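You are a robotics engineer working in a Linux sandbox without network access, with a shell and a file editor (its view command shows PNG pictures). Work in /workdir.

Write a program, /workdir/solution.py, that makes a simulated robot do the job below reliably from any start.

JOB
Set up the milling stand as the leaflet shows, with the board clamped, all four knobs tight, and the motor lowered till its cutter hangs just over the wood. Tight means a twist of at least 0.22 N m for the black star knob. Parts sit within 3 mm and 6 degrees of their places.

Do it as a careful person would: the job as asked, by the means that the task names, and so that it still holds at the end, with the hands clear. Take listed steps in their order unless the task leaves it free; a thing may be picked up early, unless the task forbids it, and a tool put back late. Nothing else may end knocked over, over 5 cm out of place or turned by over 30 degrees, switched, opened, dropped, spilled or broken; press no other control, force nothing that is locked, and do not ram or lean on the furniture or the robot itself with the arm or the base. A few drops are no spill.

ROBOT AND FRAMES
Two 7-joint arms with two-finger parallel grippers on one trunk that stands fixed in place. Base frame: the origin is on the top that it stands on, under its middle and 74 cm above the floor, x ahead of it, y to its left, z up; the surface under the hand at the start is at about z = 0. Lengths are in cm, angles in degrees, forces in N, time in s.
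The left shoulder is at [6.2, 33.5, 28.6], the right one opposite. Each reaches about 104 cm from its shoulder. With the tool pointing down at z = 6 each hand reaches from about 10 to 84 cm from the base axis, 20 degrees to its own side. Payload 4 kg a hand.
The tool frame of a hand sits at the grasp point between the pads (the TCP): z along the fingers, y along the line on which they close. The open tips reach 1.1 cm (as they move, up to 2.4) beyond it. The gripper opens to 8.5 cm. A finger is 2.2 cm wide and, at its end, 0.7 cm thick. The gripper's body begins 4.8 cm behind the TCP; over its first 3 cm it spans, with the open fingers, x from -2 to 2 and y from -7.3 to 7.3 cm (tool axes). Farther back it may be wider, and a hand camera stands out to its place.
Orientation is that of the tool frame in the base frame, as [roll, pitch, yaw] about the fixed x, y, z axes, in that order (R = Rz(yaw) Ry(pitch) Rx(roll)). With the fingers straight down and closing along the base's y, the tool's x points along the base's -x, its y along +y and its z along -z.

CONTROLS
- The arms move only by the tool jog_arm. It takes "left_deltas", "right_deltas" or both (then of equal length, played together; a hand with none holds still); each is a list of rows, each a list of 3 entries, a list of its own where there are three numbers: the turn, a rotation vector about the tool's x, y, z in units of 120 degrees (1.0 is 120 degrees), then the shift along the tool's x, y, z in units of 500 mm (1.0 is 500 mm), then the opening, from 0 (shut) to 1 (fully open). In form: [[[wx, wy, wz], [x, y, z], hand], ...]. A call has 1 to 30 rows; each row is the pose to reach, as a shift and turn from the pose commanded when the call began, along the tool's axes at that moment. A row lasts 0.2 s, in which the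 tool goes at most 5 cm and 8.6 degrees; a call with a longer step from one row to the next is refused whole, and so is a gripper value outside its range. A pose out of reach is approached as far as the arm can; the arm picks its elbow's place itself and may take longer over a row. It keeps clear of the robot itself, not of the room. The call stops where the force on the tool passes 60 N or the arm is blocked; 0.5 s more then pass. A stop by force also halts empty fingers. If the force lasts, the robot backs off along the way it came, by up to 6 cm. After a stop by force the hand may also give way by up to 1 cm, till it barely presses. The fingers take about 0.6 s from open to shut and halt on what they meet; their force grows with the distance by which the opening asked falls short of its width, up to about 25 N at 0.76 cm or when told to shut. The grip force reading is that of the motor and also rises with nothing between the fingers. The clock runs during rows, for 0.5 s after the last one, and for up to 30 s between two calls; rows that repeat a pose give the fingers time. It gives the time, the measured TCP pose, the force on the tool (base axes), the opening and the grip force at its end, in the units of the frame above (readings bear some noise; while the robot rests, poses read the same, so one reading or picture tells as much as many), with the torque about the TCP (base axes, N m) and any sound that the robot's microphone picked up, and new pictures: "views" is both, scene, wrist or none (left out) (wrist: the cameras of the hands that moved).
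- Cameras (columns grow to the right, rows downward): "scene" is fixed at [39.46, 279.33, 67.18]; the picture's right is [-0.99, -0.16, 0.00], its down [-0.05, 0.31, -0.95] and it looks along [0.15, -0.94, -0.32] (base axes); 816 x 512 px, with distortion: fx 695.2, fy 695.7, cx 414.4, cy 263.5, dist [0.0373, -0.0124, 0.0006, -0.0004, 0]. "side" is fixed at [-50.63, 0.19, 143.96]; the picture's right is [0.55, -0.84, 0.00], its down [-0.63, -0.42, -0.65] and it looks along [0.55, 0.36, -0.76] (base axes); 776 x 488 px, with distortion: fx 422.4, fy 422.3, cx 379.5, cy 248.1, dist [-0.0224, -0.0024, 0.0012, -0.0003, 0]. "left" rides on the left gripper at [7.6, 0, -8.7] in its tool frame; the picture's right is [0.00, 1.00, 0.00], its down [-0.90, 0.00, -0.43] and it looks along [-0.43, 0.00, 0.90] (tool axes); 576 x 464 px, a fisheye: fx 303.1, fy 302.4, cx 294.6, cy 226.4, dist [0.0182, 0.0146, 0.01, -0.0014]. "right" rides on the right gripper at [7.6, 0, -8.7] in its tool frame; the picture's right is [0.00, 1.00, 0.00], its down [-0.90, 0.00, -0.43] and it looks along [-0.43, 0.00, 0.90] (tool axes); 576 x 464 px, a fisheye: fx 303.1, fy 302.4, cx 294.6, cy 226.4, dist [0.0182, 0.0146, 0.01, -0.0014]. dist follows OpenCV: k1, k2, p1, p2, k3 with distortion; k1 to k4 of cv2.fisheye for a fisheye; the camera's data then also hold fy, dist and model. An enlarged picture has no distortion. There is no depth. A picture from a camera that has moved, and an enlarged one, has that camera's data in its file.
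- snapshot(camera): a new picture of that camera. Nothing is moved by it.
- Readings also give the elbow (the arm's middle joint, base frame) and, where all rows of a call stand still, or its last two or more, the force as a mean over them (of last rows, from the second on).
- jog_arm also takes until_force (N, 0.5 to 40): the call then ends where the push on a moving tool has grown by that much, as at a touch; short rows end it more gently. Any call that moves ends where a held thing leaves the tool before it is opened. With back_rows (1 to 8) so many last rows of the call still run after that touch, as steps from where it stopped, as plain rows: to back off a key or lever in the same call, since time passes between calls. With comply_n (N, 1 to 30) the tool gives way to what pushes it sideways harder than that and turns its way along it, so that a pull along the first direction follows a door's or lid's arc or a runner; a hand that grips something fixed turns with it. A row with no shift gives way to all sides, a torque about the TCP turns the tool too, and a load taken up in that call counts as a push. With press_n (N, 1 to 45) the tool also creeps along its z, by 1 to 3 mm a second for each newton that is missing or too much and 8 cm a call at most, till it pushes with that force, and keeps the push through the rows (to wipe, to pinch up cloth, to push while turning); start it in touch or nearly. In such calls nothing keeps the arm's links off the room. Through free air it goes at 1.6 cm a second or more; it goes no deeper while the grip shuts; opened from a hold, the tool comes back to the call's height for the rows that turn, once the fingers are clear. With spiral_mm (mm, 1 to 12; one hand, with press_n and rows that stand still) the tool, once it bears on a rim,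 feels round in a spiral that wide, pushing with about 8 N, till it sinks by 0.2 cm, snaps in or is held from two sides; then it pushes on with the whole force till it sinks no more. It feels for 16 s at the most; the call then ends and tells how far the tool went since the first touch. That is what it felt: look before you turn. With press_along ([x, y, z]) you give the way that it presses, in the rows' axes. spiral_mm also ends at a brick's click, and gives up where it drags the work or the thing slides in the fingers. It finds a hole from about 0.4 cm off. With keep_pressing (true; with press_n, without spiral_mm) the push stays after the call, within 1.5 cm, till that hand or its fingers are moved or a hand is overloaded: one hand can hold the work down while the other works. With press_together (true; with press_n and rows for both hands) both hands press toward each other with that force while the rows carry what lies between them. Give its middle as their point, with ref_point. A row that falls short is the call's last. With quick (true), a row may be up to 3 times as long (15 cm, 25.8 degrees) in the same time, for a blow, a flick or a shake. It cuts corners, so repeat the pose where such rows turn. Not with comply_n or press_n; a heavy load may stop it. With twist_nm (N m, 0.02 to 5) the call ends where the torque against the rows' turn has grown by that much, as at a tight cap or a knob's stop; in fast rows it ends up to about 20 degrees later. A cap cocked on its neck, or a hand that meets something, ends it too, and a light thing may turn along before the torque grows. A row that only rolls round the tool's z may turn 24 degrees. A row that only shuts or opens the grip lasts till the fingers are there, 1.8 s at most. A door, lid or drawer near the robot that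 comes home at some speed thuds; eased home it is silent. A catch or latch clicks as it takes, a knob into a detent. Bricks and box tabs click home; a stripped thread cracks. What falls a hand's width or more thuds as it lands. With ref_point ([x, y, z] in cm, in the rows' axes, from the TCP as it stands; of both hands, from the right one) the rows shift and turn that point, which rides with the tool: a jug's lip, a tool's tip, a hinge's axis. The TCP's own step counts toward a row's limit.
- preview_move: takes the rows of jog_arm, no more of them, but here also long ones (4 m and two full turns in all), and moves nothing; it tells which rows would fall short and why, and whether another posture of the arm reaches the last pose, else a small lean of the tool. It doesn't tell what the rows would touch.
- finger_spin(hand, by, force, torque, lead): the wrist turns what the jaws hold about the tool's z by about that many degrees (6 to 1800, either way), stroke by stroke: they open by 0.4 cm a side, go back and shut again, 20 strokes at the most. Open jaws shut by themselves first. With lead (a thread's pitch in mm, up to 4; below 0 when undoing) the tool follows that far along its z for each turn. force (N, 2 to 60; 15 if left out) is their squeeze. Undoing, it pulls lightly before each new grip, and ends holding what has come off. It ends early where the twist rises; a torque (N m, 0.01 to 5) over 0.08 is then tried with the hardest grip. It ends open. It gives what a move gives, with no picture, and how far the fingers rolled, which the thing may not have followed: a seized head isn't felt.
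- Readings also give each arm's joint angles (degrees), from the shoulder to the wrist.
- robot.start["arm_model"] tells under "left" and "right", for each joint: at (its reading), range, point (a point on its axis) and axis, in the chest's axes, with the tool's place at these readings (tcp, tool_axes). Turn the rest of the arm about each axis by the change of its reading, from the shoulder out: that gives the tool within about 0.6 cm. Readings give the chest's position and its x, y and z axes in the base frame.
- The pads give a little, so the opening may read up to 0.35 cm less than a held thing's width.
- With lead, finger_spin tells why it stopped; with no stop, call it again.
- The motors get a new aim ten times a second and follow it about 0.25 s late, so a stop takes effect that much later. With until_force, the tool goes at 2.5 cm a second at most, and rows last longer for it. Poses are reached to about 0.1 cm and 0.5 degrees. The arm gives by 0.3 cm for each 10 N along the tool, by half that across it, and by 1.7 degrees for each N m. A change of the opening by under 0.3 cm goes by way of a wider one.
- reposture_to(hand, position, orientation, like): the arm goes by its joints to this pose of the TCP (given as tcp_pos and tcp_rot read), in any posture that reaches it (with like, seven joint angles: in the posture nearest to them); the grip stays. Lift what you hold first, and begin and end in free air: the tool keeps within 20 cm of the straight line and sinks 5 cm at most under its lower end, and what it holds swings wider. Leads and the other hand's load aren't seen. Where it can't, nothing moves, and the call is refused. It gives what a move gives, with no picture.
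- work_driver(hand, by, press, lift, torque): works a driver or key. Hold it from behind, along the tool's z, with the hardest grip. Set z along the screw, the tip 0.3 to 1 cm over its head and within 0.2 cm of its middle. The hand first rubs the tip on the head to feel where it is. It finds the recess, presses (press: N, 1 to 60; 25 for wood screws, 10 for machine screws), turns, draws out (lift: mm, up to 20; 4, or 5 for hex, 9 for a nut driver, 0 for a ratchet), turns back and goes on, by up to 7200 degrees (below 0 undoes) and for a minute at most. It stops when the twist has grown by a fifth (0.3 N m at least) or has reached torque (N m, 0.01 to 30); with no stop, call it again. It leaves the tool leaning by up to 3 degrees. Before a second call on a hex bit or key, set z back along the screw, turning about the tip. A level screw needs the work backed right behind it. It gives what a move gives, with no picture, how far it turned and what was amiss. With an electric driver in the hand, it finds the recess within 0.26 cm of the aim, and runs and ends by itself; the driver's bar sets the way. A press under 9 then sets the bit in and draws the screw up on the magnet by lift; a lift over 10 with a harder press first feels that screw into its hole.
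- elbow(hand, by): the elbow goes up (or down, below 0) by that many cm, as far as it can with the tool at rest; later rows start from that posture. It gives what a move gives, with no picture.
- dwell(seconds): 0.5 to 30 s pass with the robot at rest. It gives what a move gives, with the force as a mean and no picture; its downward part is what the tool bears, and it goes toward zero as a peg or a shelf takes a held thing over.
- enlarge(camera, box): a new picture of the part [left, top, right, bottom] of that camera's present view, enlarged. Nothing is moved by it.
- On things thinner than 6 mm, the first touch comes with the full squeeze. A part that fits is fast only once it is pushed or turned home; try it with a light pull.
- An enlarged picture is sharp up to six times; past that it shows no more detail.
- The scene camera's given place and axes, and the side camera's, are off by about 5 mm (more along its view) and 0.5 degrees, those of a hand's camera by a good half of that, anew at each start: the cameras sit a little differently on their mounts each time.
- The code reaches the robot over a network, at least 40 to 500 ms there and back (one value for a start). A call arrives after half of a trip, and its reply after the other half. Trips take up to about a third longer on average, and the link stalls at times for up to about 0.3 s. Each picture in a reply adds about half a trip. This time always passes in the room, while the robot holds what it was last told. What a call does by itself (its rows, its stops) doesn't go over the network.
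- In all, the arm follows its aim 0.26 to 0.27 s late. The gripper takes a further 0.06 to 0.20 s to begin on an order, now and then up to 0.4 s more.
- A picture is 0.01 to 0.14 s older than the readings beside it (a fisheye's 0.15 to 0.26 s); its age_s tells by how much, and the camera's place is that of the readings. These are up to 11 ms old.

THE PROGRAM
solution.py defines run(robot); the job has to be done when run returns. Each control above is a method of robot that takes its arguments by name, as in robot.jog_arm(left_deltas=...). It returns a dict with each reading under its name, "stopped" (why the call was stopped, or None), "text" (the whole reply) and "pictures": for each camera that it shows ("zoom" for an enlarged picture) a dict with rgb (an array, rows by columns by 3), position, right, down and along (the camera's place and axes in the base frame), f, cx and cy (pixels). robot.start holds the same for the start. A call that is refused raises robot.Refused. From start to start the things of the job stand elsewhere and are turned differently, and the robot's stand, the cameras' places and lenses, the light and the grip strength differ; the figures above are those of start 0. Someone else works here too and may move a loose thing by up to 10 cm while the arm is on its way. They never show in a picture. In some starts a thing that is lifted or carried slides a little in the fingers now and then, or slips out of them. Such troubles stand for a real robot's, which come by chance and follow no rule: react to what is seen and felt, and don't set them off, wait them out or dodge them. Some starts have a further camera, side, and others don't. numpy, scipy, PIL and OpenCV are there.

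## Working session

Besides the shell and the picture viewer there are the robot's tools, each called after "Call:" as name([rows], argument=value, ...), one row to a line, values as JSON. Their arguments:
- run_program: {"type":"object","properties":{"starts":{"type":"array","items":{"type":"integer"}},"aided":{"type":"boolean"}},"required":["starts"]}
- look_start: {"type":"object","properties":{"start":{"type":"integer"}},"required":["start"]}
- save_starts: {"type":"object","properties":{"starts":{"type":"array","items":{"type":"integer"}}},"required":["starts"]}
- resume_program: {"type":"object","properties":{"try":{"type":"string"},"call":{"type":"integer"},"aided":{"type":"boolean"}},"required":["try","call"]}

Start 0 reads:
time: 0.0
left_tcp_pos: [51.23, 37.9, 33.64]
left_tcp_rot: [-180.0, 0.0, -180.0]
left_force: [0.5, 0.9, 0.1]
left_moment: [0.04, -0.03, 0.01]
left_opening: 8.51
left_grasp_force: 0.0
left_joint angles: [19.9, 22.1, 40.2, 77.8, -14.1, 85.1, -160.6]
left_elbow: [21.7, 28.24, 67.26]
right_tcp_pos: [37.49, -3.35, 33.68]
right_tcp_rot: [180.0, 0.0, 180.0]
right_force: [-1.0, 0.1, 0.2]
right_moment: [-0.01, 0.0, -0.01]
right_opening: 8.54
right_grasp_force: 0.0
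right_joint angles: [39.4, 16.8, -5.2, 81.0, 1.5, 82.2, 135.5]
right_elbow: [15.91, -25.59, 69.03]
chest position: [-0.01, -0.0, 28.6]
chest axes: [[1.0, 0.0004, 0.0], [-0.0004, 1.0, 0.0], [0.0, 0.0, 1.0]]
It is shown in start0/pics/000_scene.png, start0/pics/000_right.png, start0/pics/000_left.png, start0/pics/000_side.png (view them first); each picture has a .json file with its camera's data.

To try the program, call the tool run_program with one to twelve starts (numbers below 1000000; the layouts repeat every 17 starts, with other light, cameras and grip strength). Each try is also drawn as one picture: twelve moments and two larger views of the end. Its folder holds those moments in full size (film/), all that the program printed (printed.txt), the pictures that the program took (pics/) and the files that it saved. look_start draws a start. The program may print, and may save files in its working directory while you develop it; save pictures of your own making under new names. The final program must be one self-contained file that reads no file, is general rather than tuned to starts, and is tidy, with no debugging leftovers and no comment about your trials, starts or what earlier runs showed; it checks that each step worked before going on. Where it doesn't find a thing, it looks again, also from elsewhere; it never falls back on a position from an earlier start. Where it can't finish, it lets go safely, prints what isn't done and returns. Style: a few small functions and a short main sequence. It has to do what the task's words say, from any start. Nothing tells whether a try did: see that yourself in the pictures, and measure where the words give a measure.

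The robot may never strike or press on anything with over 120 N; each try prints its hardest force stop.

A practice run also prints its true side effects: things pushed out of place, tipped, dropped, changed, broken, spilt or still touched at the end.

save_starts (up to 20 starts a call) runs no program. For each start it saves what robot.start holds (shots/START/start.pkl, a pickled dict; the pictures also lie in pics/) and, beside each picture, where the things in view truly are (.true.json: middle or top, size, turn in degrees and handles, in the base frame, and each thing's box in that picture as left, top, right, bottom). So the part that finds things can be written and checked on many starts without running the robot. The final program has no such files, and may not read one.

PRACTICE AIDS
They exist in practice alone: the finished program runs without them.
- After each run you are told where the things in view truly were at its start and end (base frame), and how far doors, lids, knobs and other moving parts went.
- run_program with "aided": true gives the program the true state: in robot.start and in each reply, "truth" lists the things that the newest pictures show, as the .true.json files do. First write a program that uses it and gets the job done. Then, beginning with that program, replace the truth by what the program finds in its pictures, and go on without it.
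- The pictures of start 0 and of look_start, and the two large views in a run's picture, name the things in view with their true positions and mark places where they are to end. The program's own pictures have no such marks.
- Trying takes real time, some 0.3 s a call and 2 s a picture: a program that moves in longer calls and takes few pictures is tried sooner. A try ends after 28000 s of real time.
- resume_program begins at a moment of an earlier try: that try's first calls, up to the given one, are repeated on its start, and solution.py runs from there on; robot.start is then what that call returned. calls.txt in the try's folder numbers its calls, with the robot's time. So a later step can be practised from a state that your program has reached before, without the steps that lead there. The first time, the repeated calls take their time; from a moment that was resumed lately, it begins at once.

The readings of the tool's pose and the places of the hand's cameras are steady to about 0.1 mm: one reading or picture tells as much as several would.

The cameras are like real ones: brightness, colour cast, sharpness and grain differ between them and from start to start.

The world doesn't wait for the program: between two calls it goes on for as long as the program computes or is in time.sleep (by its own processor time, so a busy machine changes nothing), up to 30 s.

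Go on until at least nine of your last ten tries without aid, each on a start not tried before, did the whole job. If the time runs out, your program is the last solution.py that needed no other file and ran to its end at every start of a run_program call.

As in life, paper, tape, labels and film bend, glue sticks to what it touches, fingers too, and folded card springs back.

```bash
cd /workdir; ls -laR . | head -50; cat start0/pics/*.json | head -150; nproc; free -g
```

```text
.:
total 16
drwxr-xr-x  4 agent agent 4096 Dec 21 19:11 .
drwxr-xr-x 22 root  root  4096 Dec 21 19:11 ..
drwxr-xr-x  2 agent agent 4096 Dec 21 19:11 pics
drwxr-xr-x  3 agent agent 4096 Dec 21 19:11 start0

./pics:
total 8
drwxr-xr-x 2 agent agent 4096 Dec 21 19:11 .
drwxr-xr-x 4 agent agent 4096 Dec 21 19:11 ..

./start0:
total 12
drwxr-xr-x 3 agent agent 4096 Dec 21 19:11 .
drwxr-xr-x 4 agent agent 4096 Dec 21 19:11 ..
drwxr-xr-x 2 agent agent 4096 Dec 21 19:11 pics

./start0/pics:
total 1952
drwxr-xr-x 2 agent agent   4096 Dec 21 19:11 .
drwxr-xr-x 3 agent agent   4096 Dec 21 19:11 ..
-rw-r--r-- 1 agent agent    266 Jan  1  1970 000_left.json
-rw-r--r-- 1 agent agent 389831 Jan  1  1970 000_left.png
-rw-r--r-- 1 agent agent    266 Jan  1  1970 000_right.json
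-rw-r--r-- 1 agent agent 366515 Jan  1  1970 000_right.png
-rw-r--r-- 1 agent agent    275 Jan  1  1970 000_scene.json
-rw-r--r-- 1 agent agent 641614 Jan  1  1970 000_scene.png
-rw-r--r-- 1 agent agent    275 Jan  1  1970 000_side.json
-rw-r--r-- 1 agent agent 567390 Jan  1  1970 000_side.png
{"position": [43.63, 37.95, 42.31], "right": [-0.0024, 1.0, 0.0007], "down": [0.9025, 0.0019, 0.4307], "along": [0.4307, 0.0017, -0.9025], "f": 303.1, "cx": 294.6, "cy": 226.4, "fy": 302.4, "dist": [0.0182, 0.0146, 0.01, -0.0014], "model": "fisheye", "age_s": 0.204}{"position": [29.85, -3.42, 42.44], "right": [-0.0024, 1.0, 0.0006], "down": [0.9026, 0.0019, 0.4304], "along": [0.4304, 0.0016, -0.9026], "f": 303.1, "cx": 294.6, "cy": 226.4, "fy": 302.4, "dist": [0.0182, 0.0146, 0.01, -0.0014], "model": "fisheye", "age_s": 0.212}{"position": [39.46, 279.33, 67.18], "right": [-0.9875, -0.1579, 0.0], "down": [-0.0497, 0.3112, -0.949], "along": [0.1498, -0.9371, -0.3151], "f": 695.2, "cx": 414.4, "cy": 263.5, "fy": 695.7, "dist": [0.0373, -0.0124, 0.0006, -0.0004, 0], "model": "radial", "age_s": 0.096}{"position": [-50.63, 0.19, 143.96], "right": [0.5473, -0.837, 0.0], "down": [-0.6348, -0.4151, -0.6517], "along": [0.5455, 0.3567, -0.7585], "f": 422.4, "cx": 379.5, "cy": 248.1, "fy": 422.3, "dist": [-0.0224, -0.0024, 0.0012, -0.0003, 0], "model": "radial", "age_s": 0.129}2
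               total        used        free      shared  buff/cache   available
Mem:               3           0           3           0           0           3
Swap:              0           0           0
```

View /workdir/start0/pics/000_scene.png

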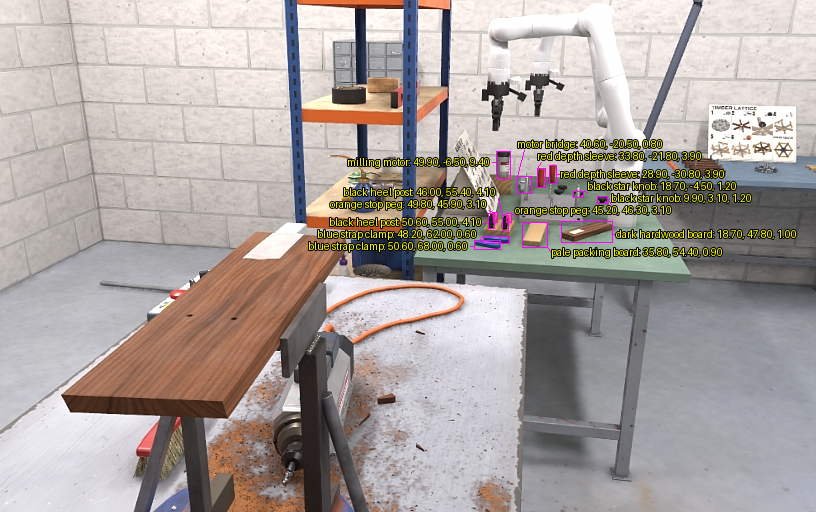

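View /workdir/start0/pics/000_right.png

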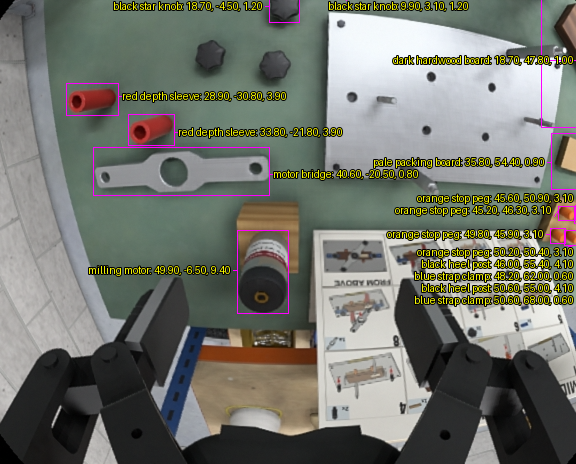

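View /workdir/start0/pics/000_left.png

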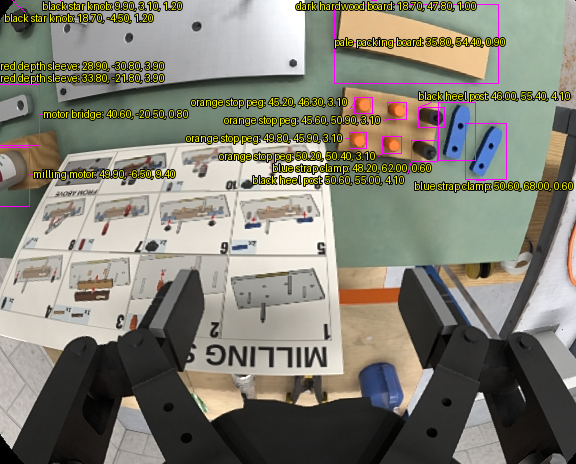

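View /workdir/start0/pics/000_side.png

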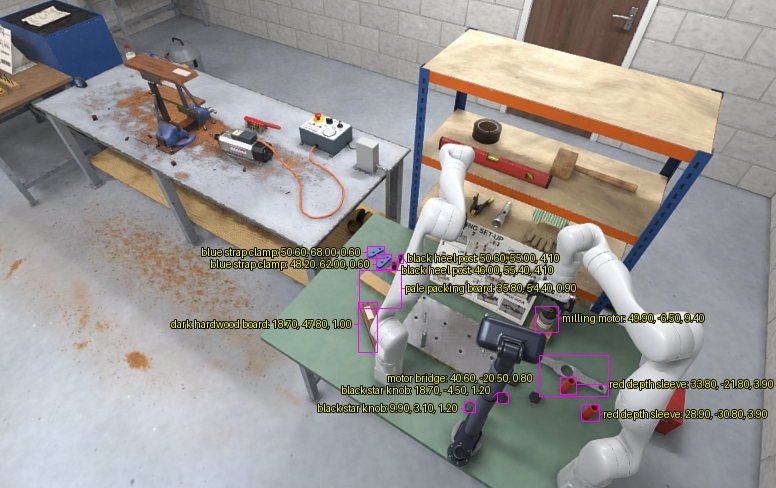

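Call:
save_starts(starts=[0,1,2,3,4,5,6,7,8,9,10,11,12,13,14,15,16])

```text
shots/0: start.pkl, pics/000_scene.true.json, pics/000_right.true.json, pics/000_left.true.json, pics/000_side.true.json
shots/1: start.pkl, pics/000_scene.true.json, pics/000_right.true.json, pics/000_left.true.json, pics/000_side.true.json
shots/2: start.pkl, pics/000_scene.true.json, pics/000_right.true.json, pics/000_left.true.json, pics/000_side.true.json
shots/3: start.pkl, pics/000_scene.true.json, pics/000_right.true.json, pics/000_left.true.json, pics/000_side.true.json
shots/4: start.pkl, pics/000_scene.true.json, pics/000_right.true.json, pics/000_left.true.json, pics/000_side.true.json
shots/5: start.pkl, pics/000_scene.true.json, pics/000_right.true.json, pics/000_left.true.json, pics/000_side.true.json
shots/6: start.pkl, pics/000_scene.true.json, pics/000_right.true.json, pics/000_left.true.json, pics/000_side.true.json
shots/7: start.pkl, pics/000_scene.true.json, pics/000_right.true.json, pics/000_left.true.json, pics/000_side.true.json
shots/8: start.pkl, pics/000_scene.true.json, pics/000_right.true.json, pics/000_left.true.json, pics/000_side.true.json
shots/9: start.pkl, pics/000_scene.true.json, pics/000_right.true.json, pics/000_left.true.json, pics/000_side.true.json
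shots/10: start.pkl, pics/000_scene.true.json, pics/000_right.true.json, pics/000_left.true.json, pics/000_side.true.json
shots/11: start.pkl, pics/000_scene.true.json, pics/000_right.true.json, pics/000_left.true.json, pics/000_side.true.json
shots/12: start.pkl, pics/000_scene.true.json, pics/000_right.true.json, pics/000_left.true.json, pics/000_side.true.json
shots/13: start.pkl, pics/000_scene.true.json, pics/000_right.true.json, pics/000_left.true.json, pics/000_side.true.json
shots/14: start.pkl, pics/000_scene.true.json, pics/000_right.true.json, pics/000_left.true.json, pics/000_side.true.json
shots/15: start.pkl, pics/000_scene.true.json, pics/000_right.true.json, pics/000_left.true.json, pics/000_side.true.json
shots/16: start.pkl, pics/000_scene.true.json, pics/000_right.true.json, pics/000_left.true.json, pics/000_side.true.json
```

```bash
cd /workdir; ls shots/0 shots/0/pics; cat shots/0/pics/000_right.true.json; echo; python3 -c "
import pickle,numpy as np
s=pickle.load(open('shots/0/start.pkl','rb'))
for k,v in s.items():
    if k=='pictures':
        for c,p in v.items(): print(c,{a:(b.shape if hasattr(b,'shape') else b) for a,b in p.items()})
    else: print(k,repr(v))
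import cv2,scipy,sys; print(cv2.__version__,scipy.__version__,np.__version__,sys.version)
"
```

```text
shots/0:
pics
start.pkl

shots/0/pics:
000_left.json
000_left.png
000_left.true.json
000_right.json
000_right.png
000_right.true.json
000_scene.json
000_scene.png
000_scene.true.json
000_side.json
000_side.png
000_side.true.json
{"time_s": 0.0, "things": [{"name": "orange stop peg", "centre": [45.2, 46.3, 3.1], "size": [1.8, 1.8, 4.1], "yaw": -95.0, "tilt": 0, "foot_top_z": [1.0, 5.1], "box": [558, 206, 575, 220]}, {"name": "orange stop peg", "centre": [49.8, 45.9, 3.1], "size": [1.8, 1.8, 4.1], "yaw": -95.0, "tilt": 0, "foot_top_z": [1.0, 5.1], "box": [550, 228, 565, 243]}, {"name": "orange stop peg", "centre": [45.6, 50.9, 3.1], "size": [1.8, 1.8, 4.1], "yaw": -95.0, "tilt": 0, "foot_top_z": [1.0, 5.1], "box": [574, 208, 588, 223]}, {"name": "orange stop peg", "centre": [50.2, 50.4, 3.1], "size": [1.8, 1.8, 4.1], "yaw": -95.0, "tilt": 0, "foot_top_z": [1.0, 5.1], "box": [564, 230, 579, 245]}, {"name": "pale packing board", "centre": [35.8, 54.4, 0.9], "size": [22.0, 5.5, 1.8], "yaw": -96.0, "tilt": 0, "foot_top_z": [0.0, 1.8], "box": [551, 133, 631, 189]}, {"name": "dark hardwood board", "centre": [18.7, 47.8, 1.0], "size": [22.0, 5.5, 2.0], "yaw": -129.0, "tilt": 0, "foot_top_z": [0.0, 2.0], "box": [541, -11, 628, 127]}, {"name": "black heel post", "centre": [46.0, 55.4, 4.1], "size": [2.0, 2.0, 6.2], "yaw": -95.0, "tilt": 0, "foot_top_z": [1.0, 7.2], "box": [586, 211, 607, 228]}, {"name": "blue strap clamp", "centre": [48.2, 62.0, 0.6], "size": [8.0, 2.6, 1.2], "yaw": -8.0, "tilt": 0, "foot_top_z": [0.0, 1.2], "box": [587, 202, 608, 239]}, {"name": "red depth sleeve", "centre": [33.8, -21.8, 3.9], "size": [2.8, 2.8, 7.8], "yaw": -107.0, "tilt": 0, "foot_top_z": [0.0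, 7.8], "box": [128, 114, 174, 145]}, {"name": "black heel post", "centre": [50.6, 55.0, 4.1], "size": [2.0, 2.0, 6.2], "yaw": -95.0, "tilt": 0, "foot_top_z": [1.0, 7.2], "box": [577, 231, 598, 250]}, {"name": "blue strap clamp", "centre": [50.6, 68.0, 0.6], "size": [8.0, 2.6, 1.2], "yaw": -20.0, "tilt": 0, "foot_top_z": [0.0, 1.2], "box": [596, 214, 619, 249]}, {"name": "red depth sleeve", "centre": [28.9, -30.8, 3.9], "size": [2.8, 2.8, 7.8], "yaw": -95.0, "tilt": 0, "foot_top_z": [0.0, 7.8], "box": [66, 83, 118, 115]}, {"name": "motor bridge", "centre": [40.6, -20.5, 0.8], "size": [27.6, 5.8, 1.6], "yaw": -89.0, "tilt": 0, "foot_top_z": [0.0, 1.6], "box": [93, 147, 269, 195]}, {"name": "milling motor", "centre": [49.9, -6.5, 9.4], "size": [5.2, 5.2, 15.5], "yaw": -90.0, "tilt": 0, "foot_top_z": [1.6, 17.1], "box": [237, 230, 288, 313]}, {"name": "black star knob", "centre": [9.9, 3.1, 1.2], "size": [4.0, 3.5, 2.4], "yaw": 90.0, "tilt": 0, "foot_top_z": [0.0, 2.5], "box": [328, -70, 364, -39]}, {"name": "black star knob", "centre": [18.7, -4.5, 1.2], "size": [4.0, 3.5, 2.4], "yaw": 121.0, "tilt": 0, "foot_top_z": [0.0, 2.5], "box": [269, -10, 299, 22]}]}
stopped None
text 'time: 0.0\nleft_tcp_pos: [51.23, 37.9, 33.64]\nleft_tcp_rot: [-180.0, 0.0, -180.0]\nleft_force: [0.5, 0.9, 0.1]\nleft_moment: [0.04, -0.03, 0.01]\nleft_opening: 8.51\nleft_grasp_force: 0.0\nleft_joint angles: [19.9, 22.1, 40.2, 77.8, -14.1, 85.1, -160.6]\nleft_elbow: [21.7, 28.24, 67.26]\nright_tcp_pos: [37.49, -3.35, 33.68]\nright_tcp_rot: [180.0, 0.0, 180.0]\nright_force: [-1.0, 0.1, 0.2]\nright_moment: [-0.01, 0.0, -0.01]\nright_opening: 8.54\nright_grasp_force: 0.0\nright_joint angles: [39.4, 16.8, -5.2, 81.0, 1.5, 82.2, 135.5]\nright_elbow: [15.91, -25.59, 69.03]\nchest position: [-0.01, -0.0, 28.6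]\nchest axes: [[1.0, 0.0004, 0.0], [-0.0004, 1.0, 0.0], [0.0, 0.0, 1.0]]'
time 0.0
left_tcp_pos [51.23, 37.9, 33.64]
left_tcp_rot [-180.0, 0.0, -180.0]
left_force [0.5, 0.9, 0.1]
left_moment [0.04, -0.03, 0.01]
left_opening 8.51
left_grasp_force 0.0
left_joint angles [19.9, 22.1, 40.2, 77.8, -14.1, 85.1, -160.6]
left_elbow [21.7, 28.24, 67.26]
right_tcp_pos [37.49, -3.35, 33.68]
right_tcp_rot [180.0, 0.0, 180.0]
right_force [-1.0, 0.1, 0.2]
right_moment [-0.01, 0.0, -0.01]
right_opening 8.54
right_grasp_force 0.0
right_joint angles [39.4, 16.8, -5.2, 81.0, 1.5, 82.2, 135.5]
right_elbow [15.91, -25.59, 69.03]
chest position [-0.01, -0.0, 28.6]
chest axes [[1.0, 0.0004, 0.0], [-0.0004, 1.0, 0.0], [0.0, 0.0, 1.0]]
scene {'position': (3,), 'right': (3,), 'down': (3,), 'along': (3,), 'f': 695.2, 'cx': 414.4, 'cy': 263.5, 'fy': 695.7, 'dist': (5,), 'model': 'radial', 'age_s': 0.096, 'rgb': (512, 816, 3)}
right {'position': (3,), 'right': (3,), 'down': (3,), 'along': (3,), 'f': 303.1, 'cx': 294.6, 'cy': 226.4, 'fy': 302.4, 'dist': (4,), 'model': 'fisheye', 'age_s': 0.212, 'rgb': (464, 576, 3)}
left {'position': (3,), 'right': (3,), 'down': (3,), 'along': (3,), 'f': 303.1, 'cx': 294.6, 'cy': 226.4, 'fy': 302.4, 'dist': (4,), 'model': 'fisheye', 'age_s': 0.204, 'rgb': (464, 576, 3)}
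side {'position': (3,), 'right': (3,), 'down': (3,), 'along': (3,), 'f': 422.4, 'cx': 379.5, 'cy': 248.1, 'fy': 422.3, 'dist': (5,), 'model': 'radial', 'age_s': 0.129, 'rgb': (488, 776, 3)}
arm_model {'left': {'at': [19.94, 22.09, 40.23, 77.79, -14.11, 85.13, -160.65], 'range': [[-175.0, 175.0], [-126.0, 126.0], [-175.0, 175.0], [2.0, 145.0], [-175.0, 175.0], [-117.0, 117.0], [-175.0, 175.0]], 'point': [[6.0, 33.0, -12.83], [6.18, 33.51, 0.0], [13.84, 31.41, 19.5], [21.47, 28.12, 38.84], [41.26, 34.42, 36.91], [51.22, 37.9, 36.02], [51.23, 37.89, 19.27]], 'axis': [[0.0, 0.0, -1.0], [0.3411, 0.94, 0.0], [0.3536, -0.1283, 0.9266], [-0.3022, 0.9218, 0.2429], [0.94, 0.3305, -0.0847], [-0.3317, 0.9434, 0.0], [0.0002, 0.0, -1.0]], 'slides': [False, False, False, False, False, False, False], 'tcp': [51.23, 37.89, 5.07], 'tool_axes': [[-1.0, -0.0003, -0.0002], [-0.0003, 1.0, 0.0], [0.0002, 0.0, -1.0]]}, 'right': {'at': [39.39, 16.85, -5.15, 80.98, 1.5, 82.22, 135.5], 'range': [[-175.0, 175.0], [-126.0, 126.0], [-175.0, 175.0], [2.0, 145.0], [-175.0, 175.0], [-117.0, 117.0], [-175.0, 175.0]], 'point': [[6.0, -33.0, -12.83], [6.34, -33.42, 0.0], [11.46, -30.04, 20.14], [15.73, -25.71, 40.29], [30.01, -10.78, 37.49], [37.48, -3.41, 36.06], [37.47, -3.39, 19.31]], 'axis': [[0.0, 0.0, 1.0], [-0.6345, 0.7729, 0.0], [-0.224, -0.1839, -0.9571], [-0.6984, 0.7152, 0.026], [-0.7064, -0.6948, 0.1351], [-0.7012, 0.713, 0.0], [-0.0001, -0.0001, 1.0]], 'slides': [False, False, False, False, False, False, False], 'tcp': [37.47, -3.39, 5.11], 'tool_axes': [[-1.0, -0.0004, -0.0001], [-0.0004, 1.0, 0.0001], [0.0001, 0.0001, -1.0]]}}
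4.12.0 1.16.1 2.3.5 3.13.15 (main, Aug  5 2026, 12:25:43) [GCC 15.3.0]
```

```bash
cd /workdir; python3 -c "
import pickle,numpy as np,json,glob
from PIL import Image
for s in range(17):
    st=pickle.load(open(f'shots/{s}/start.pkl','rb'))
    print('==',s,st['left_tcp_pos'],st['left_tcp_rot'],st['right_tcp_pos'],st['right_tcp_rot'],st['chest position'],st['chest axes'][0],list(st['pictures']))
    seen={}
    for f in glob.glob(f'shots/{s}/pics/*.true.json'):
        for t in json.load(open(f))['things']:
            seen[(t['name'],tuple(t['centre']))]=t
    for k in sorted(seen): print('   ',k[0],k[1],seen[k]['yaw'],seen[k]['size'], {a:b for a,b in seen[k].items() if a not in ('name','centre','size','yaw','tilt','foot_top_z','box')}) if s<3 else None
W=576;H=464
for g in range(3):
    im=Image.new('RGB',(W*4,H*3))
    for i in range(6):
        s=g*6+i
        if s>16: break
        im.paste(Image.open(f'shots/{s}/pics/000_right.png'),((i%2)*2*W,(i//2)*H))
        im.paste(Image.open(f'shots/{s}/pics/000_left.png'),((i%2)*2*W+W,(i//2)*H))
    im.save(f'pics/starts{g}.jpg',quality=90)
"
```

```text
== 0 [51.23, 37.9, 33.64] [-180.0, 0.0, -180.0] [37.49, -3.35, 33.68] [180.0, 0.0, 180.0] [-0.01, -0.0, 28.6] [1.0, 0.0004, 0.0] ['scene', 'right', 'left', 'side']
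    black heel post (46.0, 55.4, 4.1) -95.0 [2.0, 2.0, 6.2] {}
    black heel post (50.6, 55.0, 4.1) -95.0 [2.0, 2.0, 6.2] {}
    black star knob (9.9, 3.1, 1.2) 90.0 [4.0, 3.5, 2.4] {}
    black star knob (18.7, -4.5, 1.2) 121.0 [4.0, 3.5, 2.4] {}
    blue strap clamp (48.2, 62.0, 0.6) -8.0 [8.0, 2.6, 1.2] {}
    blue strap clamp (50.6, 68.0, 0.6) -20.0 [8.0, 2.6, 1.2] {}
    dark hardwood board (18.7, 47.8, 1.0) -129.0 [22.0, 5.5, 2.0] {}
    milling motor (49.9, -6.5, 9.4) -90.0 [5.2, 5.2, 15.5] {}
    motor bridge (40.6, -20.5, 0.8) -89.0 [27.6, 5.8, 1.6] {}
    orange stop peg (45.2, 46.3, 3.1) -95.0 [1.8, 1.8, 4.1] {}
    orange stop peg (45.6, 50.9, 3.1) -95.0 [1.8, 1.8, 4.1] {}
    orange stop peg (49.8, 45.9, 3.1) -95.0 [1.8, 1.8, 4.1] {}
    orange stop peg (50.2, 50.4, 3.1) -95.0 [1.8, 1.8, 4.1] {}
    pale packing board (35.8, 54.4, 0.9) -96.0 [22.0, 5.5, 1.8] {}
    red depth sleeve (28.9, -30.8, 3.9) -95.0 [2.8, 2.8, 7.8] {}
    red depth sleeve (33.8, -21.8, 3.9) -107.0 [2.8, 2.8, 7.8] {}
== 1 [33.35, 31.67, 37.79] [-180.0, 0.0, -180.0] [37.61, -1.78, 38.46] [-180.0, 0.0, -180.0] [-0.01, 0.01, 28.56] [1.0, 0.0, 0.0] ['scene', 'right', 'left', 'side']
    black heel post (49.5, 54.6, 4.1) -92.0 [2.0, 2.0, 6.2] {}
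    black heel post (54.1, 54.4, 4.1) -92.0 [2.0, 2.0, 6.2] {}
    black star knob (17.0, -5.6, 1.2) 97.0 [4.0, 3.5, 2.4] {}
    black star knob (23.9, -8.2, 1.2) 90.0 [4.0, 3.5, 2.4] {}
    blue strap clamp (38.8, 72.3, 0.6) 6.0 [8.0, 2.6, 1.2] {}
    blue strap clamp (52.2, 61.8, 0.6) -12.0 [8.0, 2.6, 1.2] {}
    dark hardwood board (15.4, 55.0, 1.0) -108.0 [22.0, 5.5, 2.0] {}
    milling motor (54.5, -8.5, 9.4) -119.0 [5.2, 5.2, 15.5] {}
    motor bridge (41.9, -19.5, 0.8) -90.0 [27.6, 5.8, 1.6] {}
    orange stop peg (49.2, 45.4, 3.1) -92.0 [1.8, 1.8, 4.1] {}
    orange stop peg (49.3, 50.0, 3.1) -92.0 [1.8, 1.8, 4.1] {}
    orange stop peg (53.8, 45.2, 3.1) -92.0 [1.8, 1.8, 4.1] {}
    orange stop peg (53.9, 49.8, 3.1) -92.0 [1.8, 1.8, 4.1] {}
    pale packing board (32.8, 53.2, 0.9) -93.0 [22.0, 5.5, 1.8] {}
    red depth sleeve (24.1, -21.3, 3.9) -119.0 [2.8, 2.8, 7.8] {}
    red depth sleeve (32.5, -21.7, 3.9) -75.0 [2.8, 2.8, 7.8] {}
== 2 [33.5, 17.16, 37.16] [180.0, 0.0, -180.0] [36.84, -7.69, 34.11] [180.0, 0.0, -180.0] [0.0, 0.01, 28.59] [1.0, 0.0004, 0.0] ['scene', 'right', 'left', 'side']
    black heel post (46.1, 45.8, 4.1) -90.0 [2.0, 2.0, 6.2] {}
    black heel post (50.7, 45.8, 4.1) -90.0 [2.0, 2.0, 6.2] {}
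    black star knob (21.9, -16.7, 1.2) 104.0 [4.0, 3.5, 2.4] {}
    black star knob (25.7, -23.8, 1.2) 86.0 [4.0, 3.5, 2.4] {}
    blue strap clamp (50.3, 59.3, 0.6) -4.0 [8.0, 2.6, 1.2] {}
    blue strap clamp (51.0, 51.8, 0.6) -10.0 [8.0, 2.6, 1.2] {}
    dark hardwood board (18.6, 45.6, 1.0) -81.0 [22.0, 5.5, 2.0] {}
    milling motor (47.8, -19.8, 9.4) -100.0 [5.2, 5.2, 15.5] {}
    motor bridge (37.8, -28.7, 0.8) -91.0 [27.6, 5.8, 1.6] {}
    orange stop peg (46.1, 36.6, 3.1) -90.0 [1.8, 1.8, 4.1] {}
    orange stop peg (46.1, 41.2, 3.1) -90.0 [1.8, 1.8, 4.1] {}
    orange stop peg (50.7, 36.6, 3.1) -90.0 [1.8, 1.8, 4.1] {}
    orange stop peg (50.7, 41.2, 3.1) -90.0 [1.8, 1.8, 4.1] {}
    pale packing board (35.2, 45.8, 0.9) -97.0 [22.0, 5.5, 1.8] {}
    red depth sleeve (13.0, -25.8, 3.9) -111.0 [2.8, 2.8, 7.8] {}
    red depth sleeve (26.0, -31.1, 3.9) -52.0 [2.8, 2.8, 7.8] {}
== 3 [45.24, -8.29, 34.33] [-180.0, 0.0, -179.9] [43.52, -45.13, 37.98] [180.0, 0.0, -180.0] [0.01, -0.0, 28.58] [1.0, 0.0004, 0.0] ['scene', 'right', 'left', 'side']
== 4 [45.6, -6.07, 38.95] [-180.0, 0.0, -180.0] [44.06, -44.62, 35.08] [-179.9, 0.1, -179.9] [-0.01, 0.01, 28.58] [1.0, 0.0004, 0.0] ['scene', 'right', 'left', 'side']
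== 5 [45.34, 45.36, 29.52] [180.0, 0.0, -179.9] [37.59, -1.08, 33.22] [-180.0, 0.0, 180.0] [0.0, -0.02, 28.59] [1.0, 0.0004, 0.0] ['scene', 'right', 'left', 'side']
== 6 [45.55, -6.19, 37.0] [-180.0, 0.0, -179.9] [42.93, -45.7, 37.33] [180.0, 0.0, 180.0] [-0.0, -0.02, 28.56] [1.0, 0.0004, 0.0] ['scene', 'right', 'left', 'side']
== 7 [53.74, -8.13, 30.95] [180.0, 0.0, -179.9] [38.59, -44.11, 36.76] [180.0, 0.0, 180.0] [0.01, -0.01, 28.58] [1.0, 0.0004, 0.0] ['scene', 'right', 'left', 'side']
== 8 [41.34, 50.24, 33.1] [-180.0, 0.0, -180.0] [46.0, 0.05, 35.88] [179.9, 0.0, -180.0] [-0.01, -0.01, 28.58] [1.0, 0.0004, 0.0] ['scene', 'right', 'left', 'side']
== 9 [42.4, 46.9, 29.78] [179.9, 0.1, 180.0] [37.52, 2.71, 35.18] [180.0, 0.0, 180.0] [-0.01, 0.0, 28.59] [1.0, 0.0, 0.0] ['scene', 'right', 'left', 'side']
== 10 [54.08, -5.32, 32.76] [-180.0, 0.0, 180.0] [50.27, -52.05, 30.26] [-180.0, 0.1, -180.0] [-0.01, -0.01, 28.6] [1.0, 0.0, 0.0] ['scene', 'right', 'left', 'side']
== 11 [36.9, 7.32, 38.16] [-180.0, 0.0, -180.0] [47.59, -26.29, 31.02] [180.0, 0.0, 180.0] [-0.0, 0.02, 28.59] [1.0, 0.0004, 0.0] ['scene', 'right', 'left', 'side']
== 12 [44.51, 11.48, 31.01] [180.0, 0.0, -180.0] [37.0, -27.29, 38.64] [-180.0, 0.0, -180.0] [-0.02, 0.0, 28.6] [1.0, 0.0, 0.0] ['scene', 'right', 'left', 'side']
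== 13 [38.89, 53.75, 32.54] [-180.0, 0.0, -180.0] [37.55, 2.26, 33.37] [180.0, 0.0, 180.0] [0.0, 0.01, 28.57] [1.0, 0.0, 0.0] ['scene', 'right', 'left', 'side']
== 14 [45.09, -8.98, 30.89] [-180.0, 0.0, 180.0] [45.91, -53.43, 34.74] [180.0, 0.0, -180.0] [0.0, 0.0, 28.59] [1.0, 0.0, 0.0] ['scene', 'right', 'left', 'side']
== 15 [53.64, 8.72, 31.55] [180.0, 0.0, -180.0] [46.12, -28.75, 30.89] [-180.0, 0.0, -180.0] [-0.0, 0.0, 28.57] [1.0, 0.0004, 0.0] ['scene', 'right', 'left', 'side']
== 16 [43.76, 47.85, 37.53] [180.0, 0.0, 180.0] [53.6, -8.92, 29.88] [-180.0, 0.0, -180.0] [0.01, 0.01, 28.58] [1.0, 0.0004, 0.0] ['scene', 'right', 'left', 'side']
```

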